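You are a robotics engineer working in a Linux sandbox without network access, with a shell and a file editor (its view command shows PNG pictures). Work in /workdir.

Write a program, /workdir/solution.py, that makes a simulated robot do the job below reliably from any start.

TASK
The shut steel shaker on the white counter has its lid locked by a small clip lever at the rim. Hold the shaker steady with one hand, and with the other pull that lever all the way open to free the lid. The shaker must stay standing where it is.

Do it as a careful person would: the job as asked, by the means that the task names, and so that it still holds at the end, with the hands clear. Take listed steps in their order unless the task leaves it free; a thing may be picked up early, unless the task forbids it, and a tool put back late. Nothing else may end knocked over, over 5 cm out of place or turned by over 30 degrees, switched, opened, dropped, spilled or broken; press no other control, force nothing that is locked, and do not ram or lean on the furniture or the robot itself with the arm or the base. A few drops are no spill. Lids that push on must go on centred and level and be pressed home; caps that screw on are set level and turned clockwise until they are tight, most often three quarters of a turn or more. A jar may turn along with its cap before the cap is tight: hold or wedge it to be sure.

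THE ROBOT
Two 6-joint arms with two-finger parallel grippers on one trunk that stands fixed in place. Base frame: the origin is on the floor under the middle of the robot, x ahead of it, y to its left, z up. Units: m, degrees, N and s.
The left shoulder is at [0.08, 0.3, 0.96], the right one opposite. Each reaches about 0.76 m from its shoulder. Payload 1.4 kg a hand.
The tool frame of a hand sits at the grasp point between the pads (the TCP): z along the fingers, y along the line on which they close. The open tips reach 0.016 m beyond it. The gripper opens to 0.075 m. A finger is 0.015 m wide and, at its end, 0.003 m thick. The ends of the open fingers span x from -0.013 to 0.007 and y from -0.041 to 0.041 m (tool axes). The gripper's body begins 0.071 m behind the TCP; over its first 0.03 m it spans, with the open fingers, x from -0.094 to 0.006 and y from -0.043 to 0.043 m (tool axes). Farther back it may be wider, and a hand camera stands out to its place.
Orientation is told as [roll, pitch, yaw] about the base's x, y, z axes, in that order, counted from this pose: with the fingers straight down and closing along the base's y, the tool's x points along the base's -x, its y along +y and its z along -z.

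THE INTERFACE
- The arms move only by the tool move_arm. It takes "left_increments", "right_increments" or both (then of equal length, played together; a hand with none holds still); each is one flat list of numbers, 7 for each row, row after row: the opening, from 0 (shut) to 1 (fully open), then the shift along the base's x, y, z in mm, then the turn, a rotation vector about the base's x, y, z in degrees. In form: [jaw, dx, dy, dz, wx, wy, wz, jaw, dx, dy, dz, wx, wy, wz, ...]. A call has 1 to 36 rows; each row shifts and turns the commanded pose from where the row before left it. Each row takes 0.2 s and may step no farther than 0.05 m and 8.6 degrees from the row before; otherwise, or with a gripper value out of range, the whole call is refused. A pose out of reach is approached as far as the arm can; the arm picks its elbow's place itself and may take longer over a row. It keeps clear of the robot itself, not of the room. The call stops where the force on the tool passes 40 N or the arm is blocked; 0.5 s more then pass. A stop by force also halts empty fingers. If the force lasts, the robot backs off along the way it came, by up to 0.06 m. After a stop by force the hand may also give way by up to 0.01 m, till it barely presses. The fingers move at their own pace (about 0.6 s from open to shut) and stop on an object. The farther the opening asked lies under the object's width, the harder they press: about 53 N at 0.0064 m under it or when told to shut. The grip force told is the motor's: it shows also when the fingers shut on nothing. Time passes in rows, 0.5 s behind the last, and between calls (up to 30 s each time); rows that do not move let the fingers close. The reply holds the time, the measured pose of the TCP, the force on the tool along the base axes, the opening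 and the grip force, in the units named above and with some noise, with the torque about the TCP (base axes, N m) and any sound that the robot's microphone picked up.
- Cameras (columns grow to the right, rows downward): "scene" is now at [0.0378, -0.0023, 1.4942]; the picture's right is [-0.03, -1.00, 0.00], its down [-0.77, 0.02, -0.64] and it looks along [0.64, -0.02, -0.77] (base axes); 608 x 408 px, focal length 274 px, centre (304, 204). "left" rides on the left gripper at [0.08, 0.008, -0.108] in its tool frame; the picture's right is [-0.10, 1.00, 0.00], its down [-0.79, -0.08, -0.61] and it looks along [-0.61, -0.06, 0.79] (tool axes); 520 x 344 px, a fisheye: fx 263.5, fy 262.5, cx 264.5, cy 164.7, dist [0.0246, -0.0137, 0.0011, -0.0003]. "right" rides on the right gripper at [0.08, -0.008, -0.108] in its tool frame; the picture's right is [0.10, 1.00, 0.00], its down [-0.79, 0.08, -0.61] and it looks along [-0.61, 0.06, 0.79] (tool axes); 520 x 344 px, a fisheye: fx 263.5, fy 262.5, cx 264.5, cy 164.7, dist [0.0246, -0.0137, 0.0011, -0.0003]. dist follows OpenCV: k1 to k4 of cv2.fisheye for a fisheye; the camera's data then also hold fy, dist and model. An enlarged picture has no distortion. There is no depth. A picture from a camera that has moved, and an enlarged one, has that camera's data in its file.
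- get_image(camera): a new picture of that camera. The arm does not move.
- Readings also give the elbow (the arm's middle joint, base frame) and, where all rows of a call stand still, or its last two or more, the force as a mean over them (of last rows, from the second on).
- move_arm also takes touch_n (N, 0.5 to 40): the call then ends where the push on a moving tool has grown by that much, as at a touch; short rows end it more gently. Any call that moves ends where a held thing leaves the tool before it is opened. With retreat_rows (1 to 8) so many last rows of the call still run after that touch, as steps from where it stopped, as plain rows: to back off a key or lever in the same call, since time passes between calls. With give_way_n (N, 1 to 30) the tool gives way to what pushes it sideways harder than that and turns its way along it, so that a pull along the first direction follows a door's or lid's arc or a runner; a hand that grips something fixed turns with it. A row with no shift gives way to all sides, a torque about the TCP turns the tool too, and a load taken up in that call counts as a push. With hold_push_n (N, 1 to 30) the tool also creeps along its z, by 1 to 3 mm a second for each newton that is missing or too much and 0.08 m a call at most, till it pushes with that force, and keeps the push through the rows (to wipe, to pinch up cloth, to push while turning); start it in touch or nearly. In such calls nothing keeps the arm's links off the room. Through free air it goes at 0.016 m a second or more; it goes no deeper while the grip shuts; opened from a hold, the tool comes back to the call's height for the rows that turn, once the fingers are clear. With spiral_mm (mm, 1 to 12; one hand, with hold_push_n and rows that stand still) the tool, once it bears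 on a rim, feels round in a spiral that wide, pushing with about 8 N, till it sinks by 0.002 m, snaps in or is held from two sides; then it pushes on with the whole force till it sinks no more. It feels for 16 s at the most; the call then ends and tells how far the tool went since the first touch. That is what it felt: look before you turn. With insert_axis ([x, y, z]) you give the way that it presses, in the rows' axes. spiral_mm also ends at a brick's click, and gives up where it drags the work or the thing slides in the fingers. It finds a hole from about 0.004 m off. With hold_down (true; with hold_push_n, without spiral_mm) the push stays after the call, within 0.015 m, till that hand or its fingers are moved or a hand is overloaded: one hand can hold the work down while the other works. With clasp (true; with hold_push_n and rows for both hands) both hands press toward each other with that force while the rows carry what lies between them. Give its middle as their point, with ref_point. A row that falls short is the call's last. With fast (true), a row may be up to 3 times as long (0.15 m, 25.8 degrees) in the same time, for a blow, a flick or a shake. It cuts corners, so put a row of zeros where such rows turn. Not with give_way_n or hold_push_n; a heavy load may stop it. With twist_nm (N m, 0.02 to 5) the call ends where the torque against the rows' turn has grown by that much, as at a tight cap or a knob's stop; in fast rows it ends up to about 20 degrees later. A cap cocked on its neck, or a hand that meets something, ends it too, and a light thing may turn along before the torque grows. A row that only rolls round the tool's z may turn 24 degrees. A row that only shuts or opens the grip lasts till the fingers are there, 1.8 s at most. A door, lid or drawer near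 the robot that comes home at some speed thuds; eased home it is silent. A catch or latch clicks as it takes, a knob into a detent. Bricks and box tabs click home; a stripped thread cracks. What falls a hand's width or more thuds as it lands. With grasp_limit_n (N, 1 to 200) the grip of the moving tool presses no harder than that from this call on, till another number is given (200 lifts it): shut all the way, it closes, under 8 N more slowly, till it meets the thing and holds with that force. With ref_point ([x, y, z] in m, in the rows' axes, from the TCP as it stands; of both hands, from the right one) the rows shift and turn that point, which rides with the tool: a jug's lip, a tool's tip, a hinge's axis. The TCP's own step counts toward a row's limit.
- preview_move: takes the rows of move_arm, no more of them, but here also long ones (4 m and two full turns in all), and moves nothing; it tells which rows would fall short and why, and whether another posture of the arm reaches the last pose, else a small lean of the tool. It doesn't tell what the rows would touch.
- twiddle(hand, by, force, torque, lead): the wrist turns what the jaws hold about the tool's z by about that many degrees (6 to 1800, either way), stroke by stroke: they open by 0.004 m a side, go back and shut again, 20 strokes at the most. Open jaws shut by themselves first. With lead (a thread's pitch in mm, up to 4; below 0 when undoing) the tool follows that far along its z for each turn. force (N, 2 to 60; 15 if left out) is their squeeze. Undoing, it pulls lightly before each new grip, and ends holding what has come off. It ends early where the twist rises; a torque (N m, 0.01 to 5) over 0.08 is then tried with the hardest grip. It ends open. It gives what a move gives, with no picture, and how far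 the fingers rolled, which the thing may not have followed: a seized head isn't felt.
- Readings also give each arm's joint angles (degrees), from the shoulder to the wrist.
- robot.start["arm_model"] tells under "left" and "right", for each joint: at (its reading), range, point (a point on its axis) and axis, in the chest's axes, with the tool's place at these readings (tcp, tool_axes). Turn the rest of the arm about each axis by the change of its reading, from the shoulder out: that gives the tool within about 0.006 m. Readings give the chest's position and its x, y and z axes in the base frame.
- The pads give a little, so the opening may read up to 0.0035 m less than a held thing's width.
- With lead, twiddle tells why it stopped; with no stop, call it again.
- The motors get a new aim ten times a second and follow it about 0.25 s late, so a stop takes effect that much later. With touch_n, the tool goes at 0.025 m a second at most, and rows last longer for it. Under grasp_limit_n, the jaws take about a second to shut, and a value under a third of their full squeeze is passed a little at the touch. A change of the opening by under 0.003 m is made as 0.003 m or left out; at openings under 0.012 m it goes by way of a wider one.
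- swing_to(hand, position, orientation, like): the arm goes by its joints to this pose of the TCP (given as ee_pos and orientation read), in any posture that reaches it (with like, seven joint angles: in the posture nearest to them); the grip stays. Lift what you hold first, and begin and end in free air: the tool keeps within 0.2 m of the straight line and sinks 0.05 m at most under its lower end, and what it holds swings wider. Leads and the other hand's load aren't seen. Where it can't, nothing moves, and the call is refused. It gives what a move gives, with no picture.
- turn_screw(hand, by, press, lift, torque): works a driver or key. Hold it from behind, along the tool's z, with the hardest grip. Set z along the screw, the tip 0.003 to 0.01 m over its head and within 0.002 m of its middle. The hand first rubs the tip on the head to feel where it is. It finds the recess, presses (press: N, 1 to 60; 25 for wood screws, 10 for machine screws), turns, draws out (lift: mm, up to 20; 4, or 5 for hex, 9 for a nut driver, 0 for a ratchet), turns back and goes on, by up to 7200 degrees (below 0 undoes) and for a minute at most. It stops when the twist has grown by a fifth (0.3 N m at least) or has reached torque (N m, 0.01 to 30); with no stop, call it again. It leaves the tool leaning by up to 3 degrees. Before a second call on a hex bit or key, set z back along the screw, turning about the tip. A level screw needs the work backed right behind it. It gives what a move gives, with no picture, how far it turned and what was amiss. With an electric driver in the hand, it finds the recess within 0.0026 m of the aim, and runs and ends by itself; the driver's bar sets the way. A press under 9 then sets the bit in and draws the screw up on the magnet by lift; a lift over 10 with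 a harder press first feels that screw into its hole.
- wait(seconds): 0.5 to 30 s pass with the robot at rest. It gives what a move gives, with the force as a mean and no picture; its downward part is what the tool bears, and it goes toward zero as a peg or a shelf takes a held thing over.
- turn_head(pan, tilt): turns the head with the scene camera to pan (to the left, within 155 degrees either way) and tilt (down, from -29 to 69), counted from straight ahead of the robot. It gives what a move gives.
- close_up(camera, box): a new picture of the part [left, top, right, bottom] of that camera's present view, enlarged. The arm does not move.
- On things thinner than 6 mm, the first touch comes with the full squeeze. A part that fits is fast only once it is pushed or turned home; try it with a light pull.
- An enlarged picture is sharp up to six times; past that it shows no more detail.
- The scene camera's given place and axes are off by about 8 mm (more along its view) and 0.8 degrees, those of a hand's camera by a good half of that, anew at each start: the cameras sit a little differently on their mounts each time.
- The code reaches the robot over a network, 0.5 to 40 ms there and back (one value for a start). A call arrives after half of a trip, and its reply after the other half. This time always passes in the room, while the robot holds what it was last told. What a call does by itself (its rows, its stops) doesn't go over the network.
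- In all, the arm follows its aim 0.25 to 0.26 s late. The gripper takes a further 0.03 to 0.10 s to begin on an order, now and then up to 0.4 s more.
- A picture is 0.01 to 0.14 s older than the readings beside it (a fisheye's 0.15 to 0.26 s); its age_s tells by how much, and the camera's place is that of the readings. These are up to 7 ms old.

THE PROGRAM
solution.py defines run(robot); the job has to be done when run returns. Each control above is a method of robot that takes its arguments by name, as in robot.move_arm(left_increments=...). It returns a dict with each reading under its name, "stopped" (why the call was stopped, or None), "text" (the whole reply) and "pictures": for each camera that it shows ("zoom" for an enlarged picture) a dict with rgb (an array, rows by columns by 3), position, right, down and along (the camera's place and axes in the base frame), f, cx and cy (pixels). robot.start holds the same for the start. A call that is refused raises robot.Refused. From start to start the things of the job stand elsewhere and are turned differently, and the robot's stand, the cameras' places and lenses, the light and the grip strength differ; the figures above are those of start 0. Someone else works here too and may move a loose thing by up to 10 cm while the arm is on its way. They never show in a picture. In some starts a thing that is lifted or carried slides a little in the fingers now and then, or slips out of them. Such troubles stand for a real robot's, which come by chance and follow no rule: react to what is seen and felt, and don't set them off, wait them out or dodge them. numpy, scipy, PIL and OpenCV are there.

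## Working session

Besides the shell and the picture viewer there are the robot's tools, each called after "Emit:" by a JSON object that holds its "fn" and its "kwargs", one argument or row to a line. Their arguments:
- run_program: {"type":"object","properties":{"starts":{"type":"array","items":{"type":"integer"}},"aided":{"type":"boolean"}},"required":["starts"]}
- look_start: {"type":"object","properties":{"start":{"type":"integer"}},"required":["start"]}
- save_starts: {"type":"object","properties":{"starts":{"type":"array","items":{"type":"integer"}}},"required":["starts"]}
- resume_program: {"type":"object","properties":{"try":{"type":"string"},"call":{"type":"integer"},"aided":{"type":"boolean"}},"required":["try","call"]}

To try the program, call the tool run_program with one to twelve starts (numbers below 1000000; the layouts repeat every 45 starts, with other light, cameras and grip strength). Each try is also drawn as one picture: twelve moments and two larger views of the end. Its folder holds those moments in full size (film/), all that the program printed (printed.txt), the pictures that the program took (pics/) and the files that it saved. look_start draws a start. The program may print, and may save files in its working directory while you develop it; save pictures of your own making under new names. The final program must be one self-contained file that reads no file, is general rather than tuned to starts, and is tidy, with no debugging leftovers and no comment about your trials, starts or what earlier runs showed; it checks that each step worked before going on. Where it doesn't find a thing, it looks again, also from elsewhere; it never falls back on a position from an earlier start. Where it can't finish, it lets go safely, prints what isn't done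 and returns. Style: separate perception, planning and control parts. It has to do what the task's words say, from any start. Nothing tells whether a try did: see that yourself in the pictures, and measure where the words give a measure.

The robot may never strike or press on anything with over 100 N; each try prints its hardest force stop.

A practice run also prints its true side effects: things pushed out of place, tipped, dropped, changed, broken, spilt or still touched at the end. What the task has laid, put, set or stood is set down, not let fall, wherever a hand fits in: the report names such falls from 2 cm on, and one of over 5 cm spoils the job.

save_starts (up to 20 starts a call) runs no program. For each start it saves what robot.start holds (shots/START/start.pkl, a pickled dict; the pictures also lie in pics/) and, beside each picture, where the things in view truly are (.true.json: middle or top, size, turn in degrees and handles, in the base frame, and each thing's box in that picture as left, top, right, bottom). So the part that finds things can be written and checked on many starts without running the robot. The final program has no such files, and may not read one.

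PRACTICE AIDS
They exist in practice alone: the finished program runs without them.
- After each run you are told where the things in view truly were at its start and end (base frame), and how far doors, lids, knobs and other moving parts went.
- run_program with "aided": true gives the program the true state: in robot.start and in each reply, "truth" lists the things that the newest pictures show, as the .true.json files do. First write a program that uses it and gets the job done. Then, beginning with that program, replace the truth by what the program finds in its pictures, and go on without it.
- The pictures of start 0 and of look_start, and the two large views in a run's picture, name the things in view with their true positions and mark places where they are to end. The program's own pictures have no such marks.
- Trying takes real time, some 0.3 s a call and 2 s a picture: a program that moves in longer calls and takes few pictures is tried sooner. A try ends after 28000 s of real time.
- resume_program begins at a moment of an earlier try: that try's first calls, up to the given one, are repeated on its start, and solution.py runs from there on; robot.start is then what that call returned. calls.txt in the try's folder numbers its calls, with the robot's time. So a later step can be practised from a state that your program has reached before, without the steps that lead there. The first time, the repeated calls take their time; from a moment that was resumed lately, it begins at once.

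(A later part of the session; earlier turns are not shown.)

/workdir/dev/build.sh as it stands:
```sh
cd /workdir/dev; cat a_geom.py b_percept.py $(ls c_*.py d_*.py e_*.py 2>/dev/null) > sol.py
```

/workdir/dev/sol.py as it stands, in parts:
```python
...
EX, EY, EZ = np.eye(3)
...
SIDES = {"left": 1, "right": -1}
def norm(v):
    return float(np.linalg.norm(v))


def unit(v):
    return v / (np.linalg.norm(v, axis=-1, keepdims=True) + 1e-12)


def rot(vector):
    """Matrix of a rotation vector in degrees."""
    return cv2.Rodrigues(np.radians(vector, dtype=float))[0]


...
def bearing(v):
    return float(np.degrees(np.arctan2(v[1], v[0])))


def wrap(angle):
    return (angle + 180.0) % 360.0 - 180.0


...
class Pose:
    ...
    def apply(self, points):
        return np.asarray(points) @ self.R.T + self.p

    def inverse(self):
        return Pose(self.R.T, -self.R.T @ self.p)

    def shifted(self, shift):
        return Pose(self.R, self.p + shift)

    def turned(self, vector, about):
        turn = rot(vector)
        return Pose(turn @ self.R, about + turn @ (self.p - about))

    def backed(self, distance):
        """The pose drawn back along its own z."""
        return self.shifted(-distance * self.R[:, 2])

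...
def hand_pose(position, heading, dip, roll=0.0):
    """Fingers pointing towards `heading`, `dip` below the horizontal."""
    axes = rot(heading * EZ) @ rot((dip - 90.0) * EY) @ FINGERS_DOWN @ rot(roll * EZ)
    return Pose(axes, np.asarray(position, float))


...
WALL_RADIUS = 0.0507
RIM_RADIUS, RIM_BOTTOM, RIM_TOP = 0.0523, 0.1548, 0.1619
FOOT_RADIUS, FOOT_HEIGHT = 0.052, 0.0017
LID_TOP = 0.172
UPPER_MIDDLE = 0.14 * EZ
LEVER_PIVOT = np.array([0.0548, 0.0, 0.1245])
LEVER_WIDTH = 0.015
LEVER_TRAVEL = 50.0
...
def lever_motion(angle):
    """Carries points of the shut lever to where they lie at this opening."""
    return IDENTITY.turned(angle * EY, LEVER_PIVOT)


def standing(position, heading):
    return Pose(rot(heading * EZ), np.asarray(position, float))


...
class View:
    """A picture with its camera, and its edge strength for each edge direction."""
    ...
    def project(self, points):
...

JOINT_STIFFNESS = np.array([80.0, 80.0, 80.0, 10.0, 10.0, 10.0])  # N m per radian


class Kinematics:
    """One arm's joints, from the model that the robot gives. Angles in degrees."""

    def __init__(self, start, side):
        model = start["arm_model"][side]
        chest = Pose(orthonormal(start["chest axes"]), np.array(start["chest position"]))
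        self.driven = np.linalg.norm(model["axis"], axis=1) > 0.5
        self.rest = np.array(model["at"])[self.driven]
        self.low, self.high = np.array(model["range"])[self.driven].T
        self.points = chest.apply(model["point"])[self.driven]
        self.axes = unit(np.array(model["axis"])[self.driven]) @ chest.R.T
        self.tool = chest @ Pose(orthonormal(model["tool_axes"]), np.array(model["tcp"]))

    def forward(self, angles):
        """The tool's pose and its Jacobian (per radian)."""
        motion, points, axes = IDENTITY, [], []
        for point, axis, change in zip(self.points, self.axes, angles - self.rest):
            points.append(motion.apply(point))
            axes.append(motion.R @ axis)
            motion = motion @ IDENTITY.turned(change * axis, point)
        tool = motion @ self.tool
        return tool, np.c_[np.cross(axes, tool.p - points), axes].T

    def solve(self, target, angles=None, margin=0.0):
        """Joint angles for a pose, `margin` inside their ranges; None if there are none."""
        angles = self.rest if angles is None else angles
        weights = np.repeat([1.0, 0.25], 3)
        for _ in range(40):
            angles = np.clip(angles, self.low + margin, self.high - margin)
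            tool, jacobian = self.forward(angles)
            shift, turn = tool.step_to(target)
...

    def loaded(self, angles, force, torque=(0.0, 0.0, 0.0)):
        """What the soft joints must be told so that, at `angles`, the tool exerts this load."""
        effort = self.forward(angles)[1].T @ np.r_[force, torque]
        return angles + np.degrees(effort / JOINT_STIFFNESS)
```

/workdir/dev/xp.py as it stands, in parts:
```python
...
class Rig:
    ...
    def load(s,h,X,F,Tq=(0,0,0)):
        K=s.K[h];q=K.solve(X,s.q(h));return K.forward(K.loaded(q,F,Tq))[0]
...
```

View /tmp/m.png

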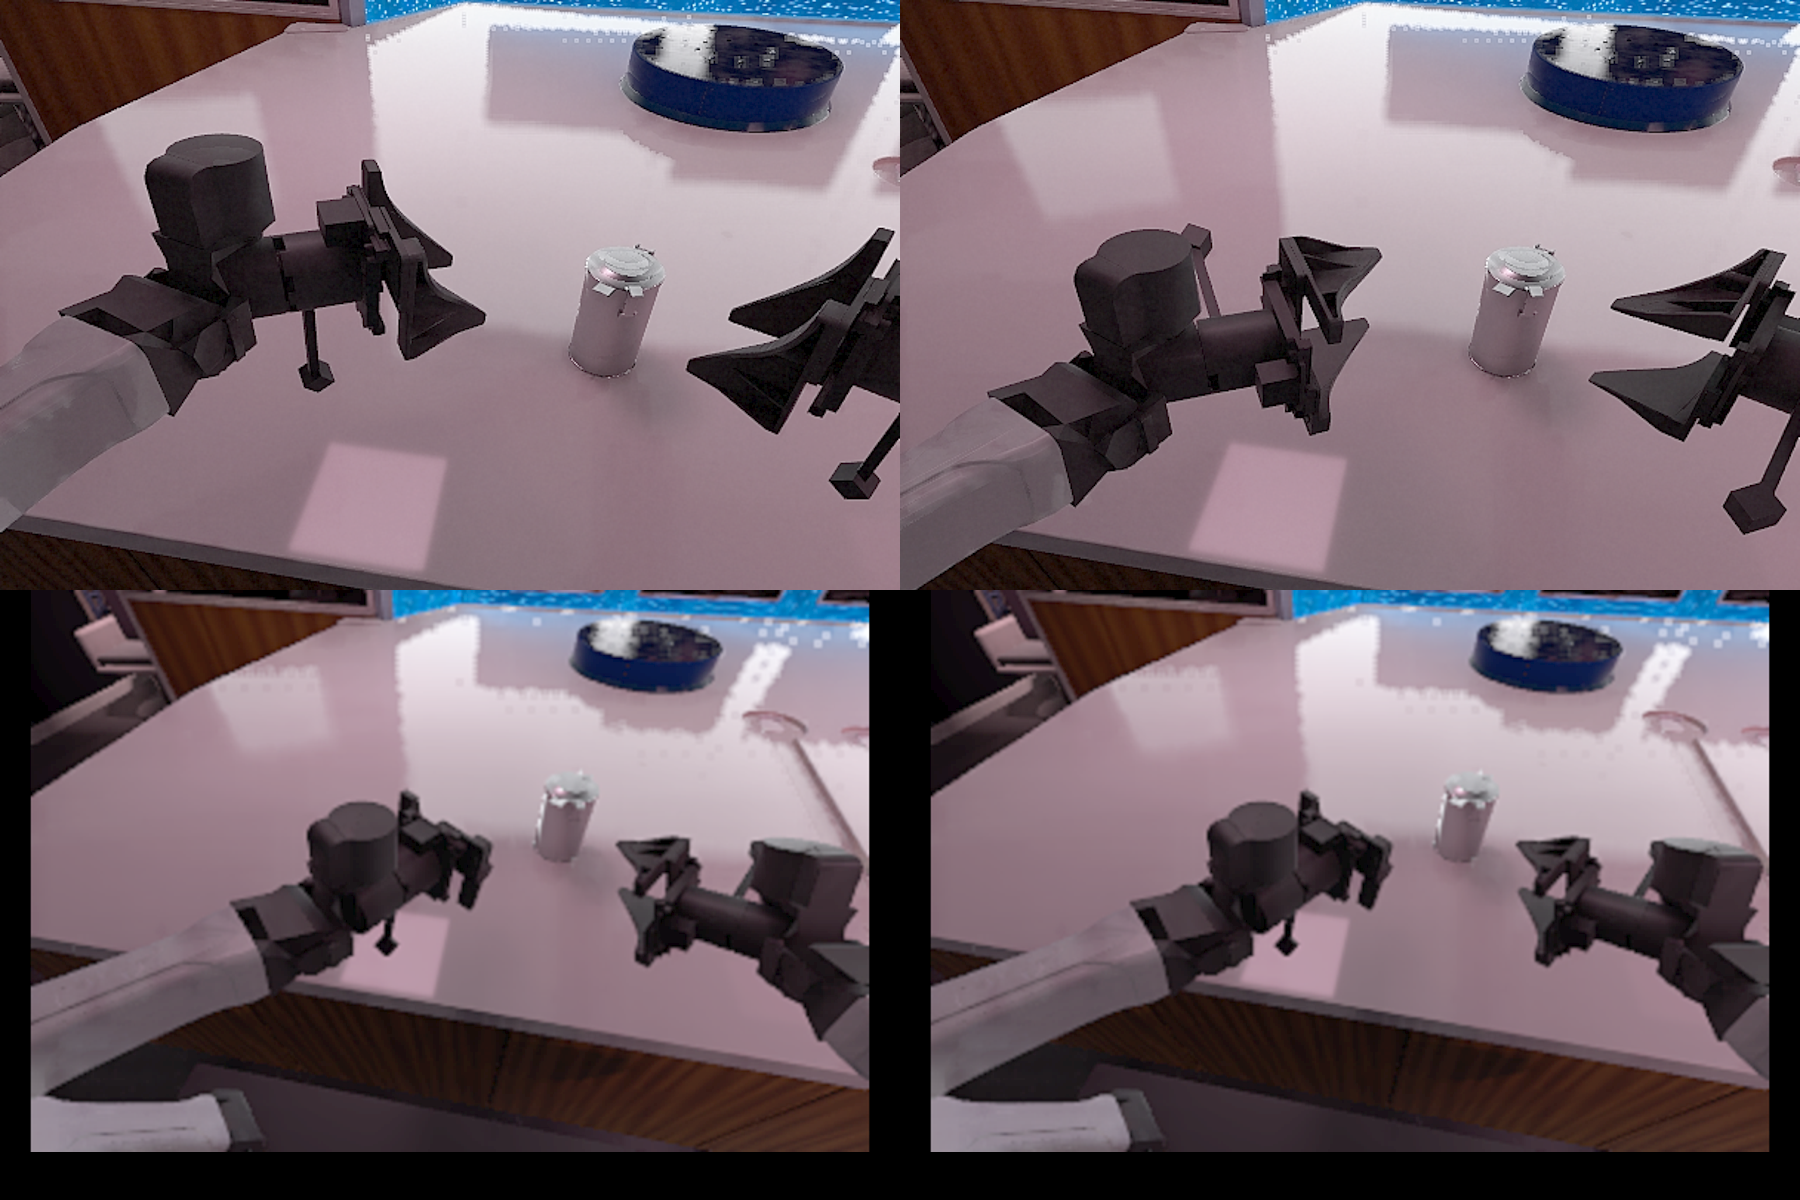

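```bash
cd /workdir/dev; cat > ov.py <<'E'
import pickle
from sol import *
np.set_printoptions(precision=3,suppress=True,linewidth=200)
start,out=pickle.load(open('../runs/016_start37/hands.pkl','rb'))
K=Kinematics(start,'left');print('points in tool',K.tool.inverse().apply(K.points));print('axes in tool',K.axes@K.tool.R);print(K.rest)
ims=[]
for p,hands in out:
    v=View(p);s=3;im=cv2.resize(((p['rgb']/255.)**.55*255).astype('uint8'),None,fx=s,fy=s,interpolation=cv2.INTER_CUBIC)
    for h,(R,pp,q) in hands.items():
        X=Pose(R,pp)
        def line(a,b,c): 
            u=(v.project(X.apply(np.array([a,b],float)))+.5)*s;cv2.line(im,tuple(u[0].astype(int)),tuple(u[1].astype(int)),c,1,cv2.LINE_AA)
        line([0,0,0],[.03,0,0],(255,0,0));line([0,0,0],[0,.03,0],(0,255,0));line([0,0,.016],[0,0,-.25],(0,0,255))
        c=np.array([[-.094,-.043,-.101],[.006,.043,-.071]])
        for k,a,b in product(range(3),(0,1),(0,1)):
            e=c.copy();e[:,(k+1)%3]=c[a,(k+1)%3];e[:,(k+2)%3]=c[b,(k+2)%3];line(e[0],e[1],(255,255,0))
        line([.08,0,-.108],[0,0,-.108],(0,255,255))
        for y in(-.0375,.0375): line([0,y,.016],[0,y,-.07],(255,0,255))
    ims.append(im)
cv2.imwrite('/tmp/m.png',np.vstack(ims)[...,::-1]);print(np.vstack(ims).shape)
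E
python ov.py
```

```text
points in tool [[ 0.246 -0.003  0.114]
 [ 0.226 -0.003  0.073]
 [ 0.203 -0.001 -0.19 ]
 [-0.044  0.    -0.24 ]
 [-0.083  0.    -0.166]
 [-0.044  0.    -0.131]]
axes in tool [[ 0.002 -0.006  1.   ]
 [ 0.005  1.     0.006]
 [ 0.005  1.     0.006]
 [ 0.005  1.     0.006]
 [-1.     0.005  0.   ]
 [ 0.     0.    -1.   ]]
[-0.27  4.75 87.42 87.71 90.34 -0.26]
(2448, 1824, 3)
```

View /tmp/m.png

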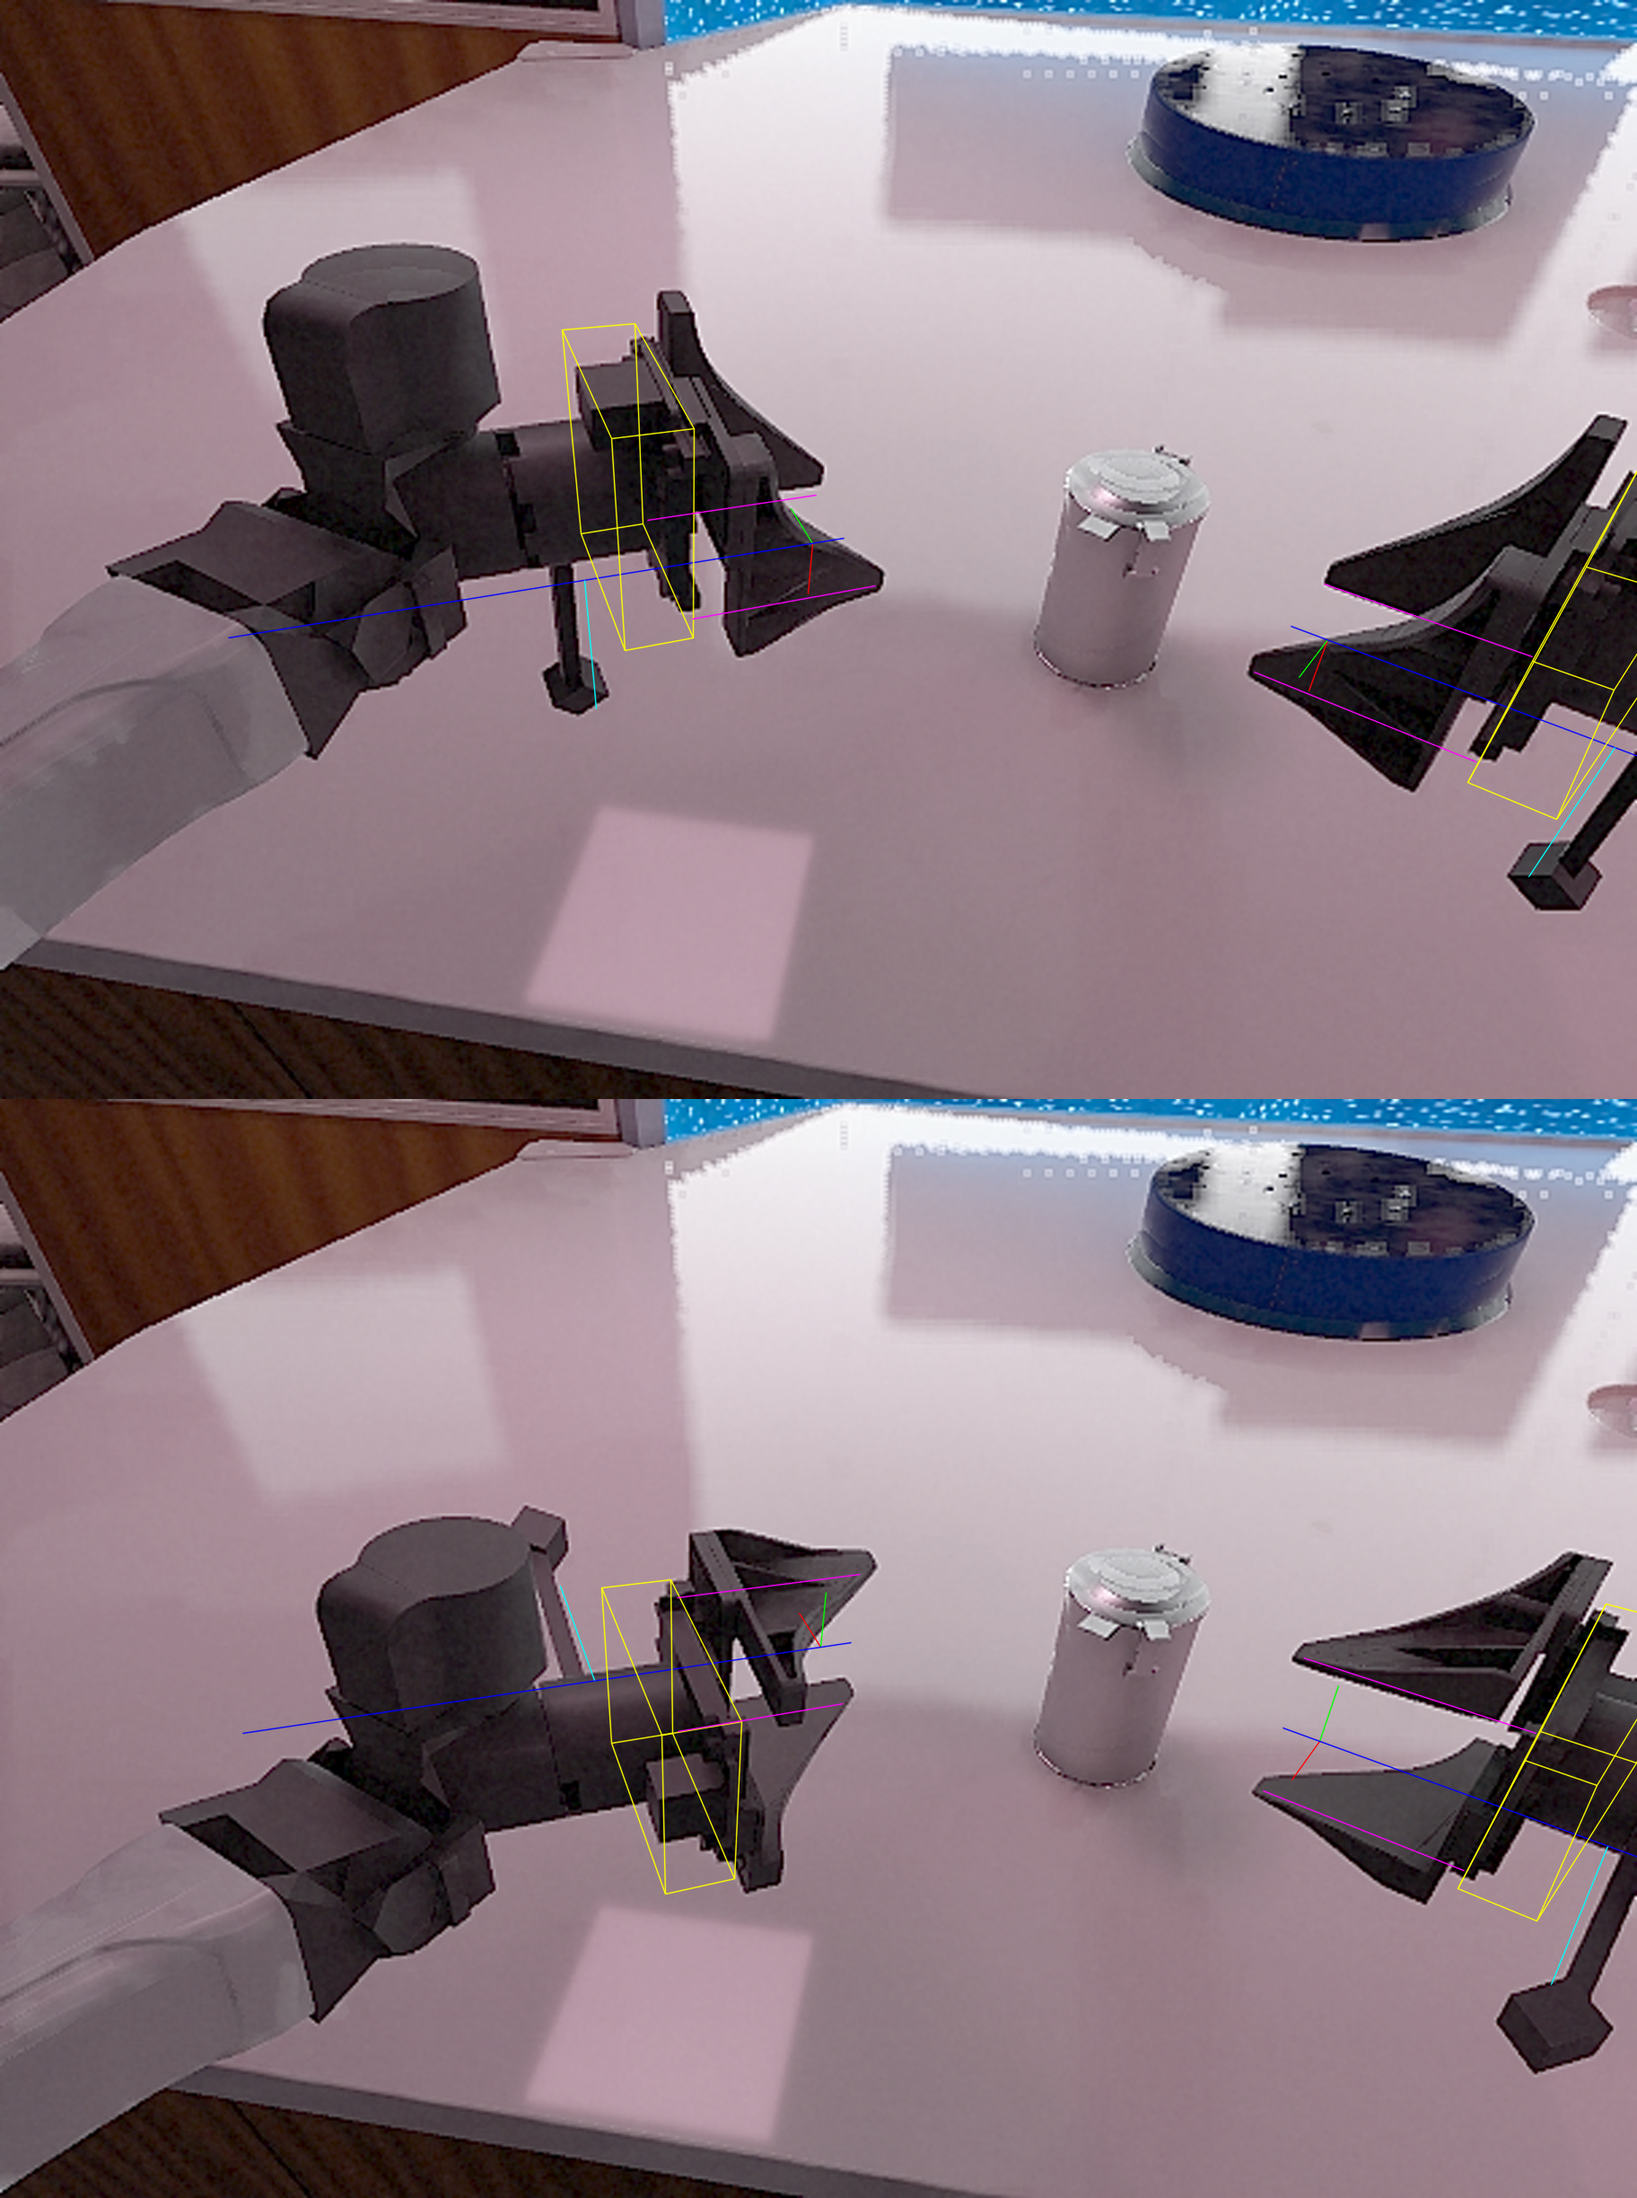

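```bash
cd /workdir/dev; python - <<'E'
s=open('d_plan.py').read()
i=s.index('    def loaded(')
s=s[:i]+'''    def loaded(self, angles, force):
        """What the soft joints must be told so that, at `angles`, the tool exerts this force."""
        return angles + np.degrees(self.forward(angles)[1][:3].T @ force / JOINT_STIFFNESS)


def hand_spheres(hands, opening):
    """Centres and radii of balls that cover a hand in each of these poses."""
    balls = np.array([(x, side * (opening / 2 + y), z, radius) for side in (-1, 1)
                      for x, y, z, radius in FINGER_BALLS] + list(HAND_BALLS))
    return np.vstack([np.c_[hand.apply(balls[:, :3]), balls[:, 3]] for hand in hands])


def gap_between(one, other):
    distances = np.linalg.norm(one[:, None, :3] - other[None, :, :3], axis=-1)
    return float((distances - one[:, None, 3] - other[None, :, 3]).min())


def gap_to_shaker(balls):
    """The least distance from balls, given in the shaker's frame, to it and its fittings."""
    outside = np.c_[np.hypot(balls[:, 0], balls[:, 1]) - OVERALL_RADIUS, balls[:, 2] - LID_TOP]
    return float((np.linalg.norm(np.maximum(outside, 0), axis=1) - balls[:, 3]).min())


def pinch_pose(lever, dip):
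    """A hand whose fingertips cover the sides of the lever's tab and plate, but not the lid."""
    hand = hand_pose(lever_motion(lever).apply(PINCH_POINT), 180.0, dip)
    depth = min(PINCH_DEPTH, (hand.p[0] - CATCH_RADIUS) / np.cos(np.radians(dip)))
    return hand.backed(FINGERTIP - depth)


def hold_pose(place, slant, dip, roll):
    """An open hand with one fingertip on the wall at bearing `place`, the other on the lid."""
    lower = rot(place * EZ) @ (WALL_RADIUS * EX)
    hand = hand_pose(lower, place + 180.0 + slant, dip, roll)
    span = JAW_TRAVEL * hand.R[:, 1] * np.sign(hand.R[2, 1])
    upper = lower + span
    lift = np.interp(norm(upper[:2]), *LID_PROFILE) - upper[2]
    return hand.shifted(span / 2 + lift * EZ).backed(FINGERTIP)


@dataclass(frozen=True)
class Stroke:
    """One grip on the lever, in the shaker's frame, and how far the wrist can swing it."""
    pinch: Pose
    swing: float


@dataclass(frozen=True)
class Plan:
    """Which hand does what. Poses are in the shaker's frame."""
    holder: str
    puller: str
    hold: Pose
    lookouts: dict


class Planner:
    """Chooses hand poses. `frames` tells for each arm where it finds the shaker."""

    def __init__(self, kinematics, frames):
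        self.kinematics, self.frames = kinematics, frames

    def angles(self, side, hand):
        return self.kinematics[side].solve(self.frames[side] @ hand, margin=JOINT_MARGIN)

    def feasible(self, side, hand):
        balls = hand_spheres([hand], PINCH_OPENING)
        return ((balls[:, 2] - balls[:, 3]).min() > COUNTER_CLEARANCE
                and self.angles(side, hand) is not None)

    def stroke(self, side, lever):
        """The best grip on the lever at this opening, or None."""
        wanted = FIRST_SWING if lever < DETENT_PASSED else LEVER_TRAVEL + OVERSWING - lever
        strokes = []
        for dip in FIRST_DIPS if lever < DETENT_PASSED else LATER_DIPS:
            pinch, swing = pinch_pose(lever, dip), 0.0
            if not (self.feasible(side, pinch) and self.feasible(side, pinch.backed(NEAR))):
                continue
            while swing < wanted and self.feasible(side, lever_motion(swing + 4) @ pinch):
                swing += 4
            strokes.append(Stroke(pinch, min(swing, wanted)))
            if swing >= wanted:
                break
        best = max(strokes, key=lambda stroke: stroke.swing, default=None)
        return best if best and best.swing >= min(wanted, 8) else None

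    def lookout(self, side, hand):
        """A pose well back from `hand`, from which its camera sees the shaker, or None."""
        for distance, rise in product(LOOKOUT_DISTANCES, (0, 10, 20)):
            pose = hand.turned(rise * unit(np.cross(EZ, hand.R[:, 2])), hand.p).backed(distance)
            if self.feasible(side, pose):
                return pose
        return None

    def holds(self, side):
        """Holds that this arm reaches and that leave room for the other hand, with their costs."""
        turn = -SIDES[side]
        other_hand = hand_spheres([pinch_pose(lever, dip).backed(distance) for lever, dip, distance
                                   in product((0, 25, 50), (-10, 10, 30), (0, 0.04, 0.08, 0.12))],
                                  PINCH_OPENING)
        choices = sorted((abs(dip - 25) + abs(slant) + 0.3 * abs(place - 85), place, slant, dip)
                         for place, slant, dip in product(HOLD_PLACES, HOLD_SLANTS, HOLD_DIPS))
        for cost, place, slant, dip in choices:
            hold = hold_pose(turn * place, turn * slant, dip, turn * HOLD_ROLL)
            balls = hand_spheres([hold.backed(d) for d in (0, 0.04, 0.08)], JAW_TRAVEL)
            if gap_between(balls, other_hand) < HAND_CLEARANCE:
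                continue
            angles = self.angles(side, hold)
            if angles is not None and self.angles(side, hold.backed(-REACH_MARGIN)) is not None:
                yield cost, hold

    def plan(self, lever, pullers=tuple(SIDES)):
        """The best way to share the work, or None if the shaker is out of reach."""
        plans = []
        for puller in pullers:
            holder = next(side for side in SIDES if side != puller)
            stroke = self.stroke(puller, lever)
            front = stroke and self.lookout(puller, stroke.pinch)
            for cost, hold in self.holds(holder) if front else ():
                if flank := self.lookout(holder, hold):
                    plans.append((cost, Plan(holder, puller, hold, {holder: flank, puller: front})))
                    break
        return min(plans, key=lambda item: item[0])[1] if plans else None


'''
s=s.replace('''JOINT_STIFFNESS = np.array([80.0, 80.0, 80.0, 10.0, 10.0, 10.0])  # N m per radian
''','''JOINT_STIFFNESS = np.array([80.0, 80.0, 80.0, 10.0, 10.0, 10.0])  # N m per radian
JOINT_MARGIN = 4.0
REACH_MARGIN = 0.008
JAW_TRAVEL = 0.075
FINGERTIP = 0.015  # beyond the TCP
FINGER_BALLS = (  # x, y beyond the pad, z and radius, in the tool frame
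    (0.0, 0.002, 0.008, 0.008), (-0.006, 0.005, -0.02, 0.017), (-0.008, 0.010, -0.05, 0.021),
    (-0.045, 0.005, -0.055, 0.02), (-0.08, 0.002, -0.062, 0.016))
HAND_BALLS = (  # rail, motor, wrist, camera
    *((x, y, -0.08, 0.027) for x in (-0.018, -0.07) for y in (-0.024, 0.024)),
    (-0.044, 0.0, -0.12, 0.035), (-0.044, 0.0, -0.17, 0.05), (-0.044, 0.0, -0.24, 0.055),
    (0.035, 0.0, -0.115, 0.012), (0.08, 0.0, -0.115, 0.018))
HAND_CLEARANCE = 0.008
COUNTER_CLEARANCE = 0.02

LOOKOUT_DISTANCES = (0.11, 0.09, 0.07, 0.05)
NEAR = 0.02

HOLD_PLACES = (55, 62, 70, 78, 85, 92, 100)
HOLD_SLANTS = (0, -10, -20, 10, 20)
HOLD_DIPS = (8, 12, 16, 20, 25)
HOLD_ROLL = 90.0

PINCH_OPENING = 0.03
PINCH_POINT = np.array([0.066, 0.0, 0.162])
PINCH_DEPTH = 0.016
CATCH_RADIUS = 0.056  # fingertips farther in would close on the lid's catch
FIRST_DIPS = (10, 14, 6, 18, 2, 22, 26)
LATER_DIPS = (20, 25, 30, 35, 15, 10, 5)
DETENT_PASSED = 5.0
FIRST_SWING = 20.0
OVERSWING = 4.0
''')
open('d_plan.py','w').write(s)
s=open('a_geom.py').read()
s=s.replace('LID_TOP = 0.172\n','LID_TOP = 0.172\nLID_PROFILE = ((0.029, 0.040, RIM_RADIUS), (LID_TOP, 0.166, RIM_TOP))  # radii, heights\nOVERALL_RADIUS = 0.073\n')
open('a_geom.py','w').write(s)
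E
sh build.sh; cat > t_plan.py <<'E'
import pickle,time,sys
from sol import *
L=pickle.load(open('layouts.pkl','rb'))
def desc(h): 
    z=h.R[:,2];return f"from {wrap(bearing(z)+180):.0f} dip {-np.degrees(np.arcsin(z[2])):.0f}"
for n,(C,th) in enumerate(L):
    d=pickle.load(open(f'../shots/{n}/start.pkl','rb'));K={s:Kinematics(d,s) for s in SIDES}
    S=standing(C,th);t=time.time();pl=Planner(K,dict.fromkeys(SIDES,S));p=pl.plan(0);t=time.time()-t
    if not p: print(n,'NONE');continue
    a=0;st=[]
    while a<50 and len(st)<6:
        s=pl.stroke(p.puller,a)
        if not s: st.append(None);break
        st.append(f'{desc(s.pinch)[-6:]}/{s.swing:.0f}');a+=s.swing
    cam=p.hold.apply([.08,0,-.108])
    print(n,C[:2].round(2),round(th),'P',p.puller[0],'hold at',round(bearing(p.hold.backed(-.015).p)),desc(p.hold),'cam',round(bearing(cam)),'look',[(round(norm(v.p[:2]),2),desc(v)[-6:]) for v in p.lookouts.values()],st,'q',pl.angles(p.holder,p.hold).round(),'%.1fs'%t)
E
python t_plan.py
```

```text
0 [ 0.56 -0.08] 136 P l hold at 85 from 85 dip 25 cam 56 look [(0.15, 'dip 25'), (0.18, 'dip 10')] ['dip 10/20', 'dip 30/34'] q [  9.  13. 106.  -0.  61.  75.] 0.1s
1 [0.49 0.11] 111 P l hold at 85 from 85 dip 25 cam 56 look [(0.15, 'dip 25'), (0.18, 'dip 14')] ['dip 14/20', 'dip 35/34'] q [ 51.  15. 104.   1. 121. 107.] 0.1s
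2 [0.63 0.  ] 119 P l hold at 85 from 85 dip 25 cam 56 look [(0.15, 'dip 25'), (0.18, 'dip 10')] ['dip 10/20', 'dip 30/34'] q [24. 26. 90. -1. 90. 90.] 0.1s
3 [ 0.53 -0.25] 156 P l hold at 85 from 85 dip 25 cam 56 look [(0.11, 'dip 25'), (0.18, 'dip 10')] ['dip 10/20', 'dip 25/32'] q [-19.  32.  72.  55.  27.  24.] 0.9s
4 [ 0.63 -0.04] 198 P r hold at -85 from -85 dip 25 cam -56 look [(0.15, 'dip 25'), (0.18, 'dip 10')] ['dip 10/20', 'dip 30/34'] q [14. 57. 35. 36. 44. 61.] 0.4s
5 [ 0.47 -0.11] 126 P l hold at 85 from 85 dip 25 cam 56 look [(0.15, 'dip 25'), (0.18, 'dip 10')] ['dip 10/20', 'dip 30/34'] q [ 10. -14. 133.  -3.  71.  81.] 0.1s
6 [0.6  0.02] 226 P r hold at -85 from -85 dip 25 cam -56 look [(0.15, 'dip 25'), (0.18, 'dip 10')] ['dip 10/20', 'dip 30/34'] q [16. 22. 95.  0. 69. 80.] 0.1s
7 [ 0.65 -0.14] 189 P r hold at -55 from -55 dip 25 cam -26 look [(0.15, 'dip 25'), (0.18, 'dip 10')] ['dip 10/20', 'dip 30/34'] q [29. 54. 42. 20. 75. 83.] 0.2s
8 [ 0.67 -0.09] 121 P l hold at 85 from 85 dip 25 cam 56 look [(0.15, 'dip 25'), (0.18, 'dip 10')] ['dip 10/20', 'dip 20/28', 'dip 20/6'] q [11. 29. 85.  2. 76. 84.] 0.1s
9 [0.61 0.11] 220 P r hold at -85 from -85 dip 25 cam -56 look [(0.15, 'dip 25'), (0.18, 'dip 10')] ['dip 10/20', 'dip 30/34'] q [ 2. 25. 89.  9. 51. 68.] 0.2s
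10 [0.4  0.15] 121 P l hold at 85 from 85 dip 25 cam 56 look [(0.15, 'dip 25'), (0.15, 'dip 24')] ['dip 14/20', 'dip 35/34'] q [ 61.  10. 110.   0. 121. 107.] 0.2s
11 [0.49 0.2 ] 239 P r hold at -85 from -85 dip 25 cam -56 look [(0.15, 'dip 25'), (0.18, 'dip 10')] ['dip 10/20', 'dip 30/34'] q [ -6. -11. 131.  -1.  62.  75.] 0.1s
12 [ 0.6  -0.02] 156 P l hold at 85 from 85 dip 25 cam 56 look [(0.15, 'dip 25'), (0.18, 'dip 10')] ['dip 10/20', 'dip 30/34'] q [10. 38. 69. 20. 46. 63.] 0.6s
13 [ 0.7  -0.08] 237 P r hold at -85 from -85 dip 25 cam -56 look [(0.15, 'dip 25'), (0.18, 'dip 10')] ['dip 10/20', 'dip 25/32'] q [27. 51. 48. 16. 89. 90.] 0.1s
14 [ 0.47 -0.14] 208 P r hold at -85 from -85 dip 25 cam -56 look [(0.15, 'dip 25'), (0.18, 'dip 10')] ['dip 10/20', 'dip 30/34'] q [37. 21. 96. -1. 72. 81.] 0.1s
15 [ 0.6  -0.04] 255 P r hold at -85 from -85 dip 25 cam -56 look [(0.15, 'dip 25'), (0.18, 'dip 10')] ['dip 10/20', 'dip 25/32'] q [ 37.  24.  92.   2. 114. 102.] 0.1s
16 [ 0.63 -0.03] 194 P r hold at -78 from -78 dip 25 cam -49 look [(0.15, 'dip 25'), (0.18, 'dip 10')] ['dip 10/20', 'dip 30/34'] q [14. 53. 41. 31. 47. 64.] 0.3s
17 [ 0.74 -0.  ] 132 P l hold at 78 from 78 dip 25 cam 49 look [(0.15, 'dip 25'), (0.18, 'dip 10')] ['dip 10/20', 'dip 15/24', 'dip 20/10'] q [17. 57. 37. 22. 78. 84.] 0.1s
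18 [ 0.55 -0.14] 251 P r hold at -85 from -85 dip 25 cam -56 look [(0.15, 'dip 25'), (0.14, 'dip 18')] ['dip 18/20', 'dip 35/34'] q [ 48.  30.  83.   7. 121. 106.] 0.2s
19 [0.53 0.1 ] 144 P l hold at 85 from 85 dip 25 cam 56 look [(0.15, 'dip 25'), (0.18, 'dip 10')] ['dip 10/20', 'dip 30/34'] q [31. 21. 96. -1. 74. 82.] 0.1s
20 [0.57 0.03] 131 P l hold at 85 from 85 dip 25 cam 56 look [(0.15, 'dip 25'), (0.18, 'dip 10')] ['dip 10/20', 'dip 30/34'] q [ 25.  18. 100.  -3.  80.  85.] 0.1s
21 [ 0.56 -0.03] 252 P r hold at -85 from -85 dip 25 cam -56 look [(0.15, 'dip 25'), (0.18, 'dip 10')] ['dip 10/20', 'dip 30/34'] q [ 38.  15. 104.  -2. 113. 101.] 0.1s
22 [0.56 0.01] 227 P r hold at -85 from -85 dip 25 cam -56 look [(0.15, 'dip 25'), (0.18, 'dip 10')] ['dip 10/20', 'dip 30/34'] q [ 20.  14. 105.  -3.  74.  82.] 0.1s
23 [ 0.6  -0.01] 198 P r hold at -85 from -85 dip 25 cam -56 look [(0.15, 'dip 25'), (0.18, 'dip 10')] ['dip 10/20', 'dip 30/34'] q [12. 45. 56. 29. 42. 59.] 0.1s
24 [ 0.5  -0.17] 110 P l hold at 85 from 85 dip 25 cam 56 look [(0.15, 'dip 25'), (0.18, 'dip 10')] ['dip 10/20', 'dip 30/34'] q [  8. -14. 134.  -5.  84.  87.] 0.1s
25 [ 0.63 -0.12] 163 P l hold at 78 from 78 dip 25 cam 49 look [(0.15, 'dip 25'), (0.18, 'dip 10')] ['dip 10/20', 'dip 30/34'] q [-2. 47. 50. 38. 36. 51.] 0.8s
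26 [0.62 0.07] 257 P r hold at -85 from -85 dip 25 cam -56 look [(0.15, 'dip 25'), (0.18, 'dip 10')] ['dip 10/20', 'dip 15/24', 'dip 20/10'] q [ 23.  16. 103.  -3. 103.  96.] 0.1s
27 [0.62 0.06] 146 P l hold at 85 from 85 dip 25 cam 56 look [(0.15, 'dip 25'), (0.18, 'dip 10')] ['dip 10/20', 'dip 30/34'] q [21. 37. 71. 10. 63. 76.] 0.1s
28 [0.53 0.2 ] 202 P r hold at -85 from -85 dip 25 cam -56 look [(0.13, 'dip 25'), (0.18, 'dip 10')] ['dip 10/20', 'dip 30/34'] q [-13.  28.  78.  46.  28.  30.] 0.2s
29 [0.65 0.1 ] 131 P l hold at 85 from 85 dip 25 cam 56 look [(0.15, 'dip 25'), (0.18, 'dip 10')] ['dip 10/20', 'dip 30/34'] q [29. 44. 62. 10. 83. 87.] 0.1s
30 [0.58 0.03] 210 P r hold at -85 from -85 dip 25 cam -56 look [(0.15, 'dip 25'), (0.18, 'dip 10')] ['dip 10/20', 'dip 30/34'] q [11. 27. 86. 10. 51. 68.] 0.2s
31 [0.51 0.01] 177 P l hold at 85 from 85 dip 25 cam 56 look [(0.15, 'dip 25'), (0.18, 'dip 10')] ['dip 10/20', 'dip 30/34'] q [13. 38. 64. 40. 32. 42.] 0.2s
32 [ 0.51 -0.11] 186 P r hold at -85 from -85 dip 25 cam -56 look [(0.15, 'dip 25'), (0.18, 'dip 10')] ['dip 10/20', 'dip 30/34'] q [24. 40. 64. 25. 42. 59.] 0.3s
33 [0.48 0.02] 141 P l hold at 85 from 85 dip 25 cam 56 look [(0.15, 'dip 25'), (0.18, 'dip 10')] ['dip 10/20', 'dip 30/34'] q [ 25.   4. 117.  -5.  72.  81.] 0.1s
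34 [ 0.61 -0.01] 207 P r hold at -85 from -85 dip 25 cam -56 look [(0.15, 'dip 25'), (0.18, 'dip 10')] ['dip 10/20', 'dip 30/34'] q [14. 38. 69. 16. 51. 68.] 1.4s
35 [ 0.49 -0.29] 184 P r hold at -70 from -70 dip 25 cam -41 look [(0.15, 'dip 25'), (0.18, 'dip 10')] ['dip 10/20', 'dip 30/34'] q [45. 56. 39. 22. 71. 81.] 0.1s
36 [ 0.46 -0.08] 212 P r hold at -85 from -85 dip 25 cam -56 look [(0.15, 'dip 25'), (0.18, 'dip 10')] ['dip 10/20', 'dip 30/34'] q [ 31.   9. 111.  -4.  70.  80.] 0.1s
37 [ 0.71 -0.11] 189 P r hold at -55 from -55 dip 16 cam -28 look [(0.16, 'dip 16'), (0.18, 'dip 10')] ['dip 10/20', 'dip 30/34'] q [23. 64. 33. 11. 68. 83.] 0.7s
38 [0.58 0.  ] 128 P l hold at 85 from 85 dip 25 cam 56 look [(0.15, 'dip 25'), (0.18, 'dip 10')] ['dip 10/20', 'dip 30/34'] q [ 23.  17. 103.  -4.  81.  86.] 0.1s
39 [0.54 0.11] 157 P l hold at 85 from 85 dip 25 cam 56 look [(0.15, 'dip 25'), (0.18, 'dip 10')] ['dip 10/20', 'dip 30/34'] q [27. 33. 78.  9. 58. 73.] 0.1s
40 [0.54 0.08] 151 P l hold at 85 from 85 dip 25 cam 56 look [(0.15, 'dip 25'), (0.18, 'dip 10')] ['dip 10/20', 'dip 30/34'] q [25. 26. 88.  4. 63. 76.] 0.1s
41 [0.61 0.04] 253 P r hold at -85 from -85 dip 25 cam -56 look [(0.15, 'dip 25'), (0.18, 'dip 10')] ['dip 10/20', 'dip 25/32'] q [ 26.  16. 103.  -3. 103.  96.] 0.1s
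42 [0.72 0.02] 155 P l hold at 62 from 62 dip 25 cam 33 look [(0.15, 'dip 25'), (0.18, 'dip 10')] ['dip 10/20', 'dip 30/34'] q [17. 54. 43. 20. 72. 81.] 0.2s
43 [ 0.62 -0.04] 117 P l hold at 85 from 85 dip 25 cam 56 look [(0.15, 'dip 25'), (0.18, 'dip 10')] ['dip 10/20', 'dip 30/34'] q [ 21.  18. 100.  -4.  89.  89.] 0.1s
44 [0.49 0.04] 184 P l hold at 85 from 85 dip 25 cam 56 look [(0.13, 'dip 25'), (0.18, 'dip 10')] ['dip 10/20', 'dip 30/34'] q [16. 42. 57. 48. 30. 36.] 0.1s
```

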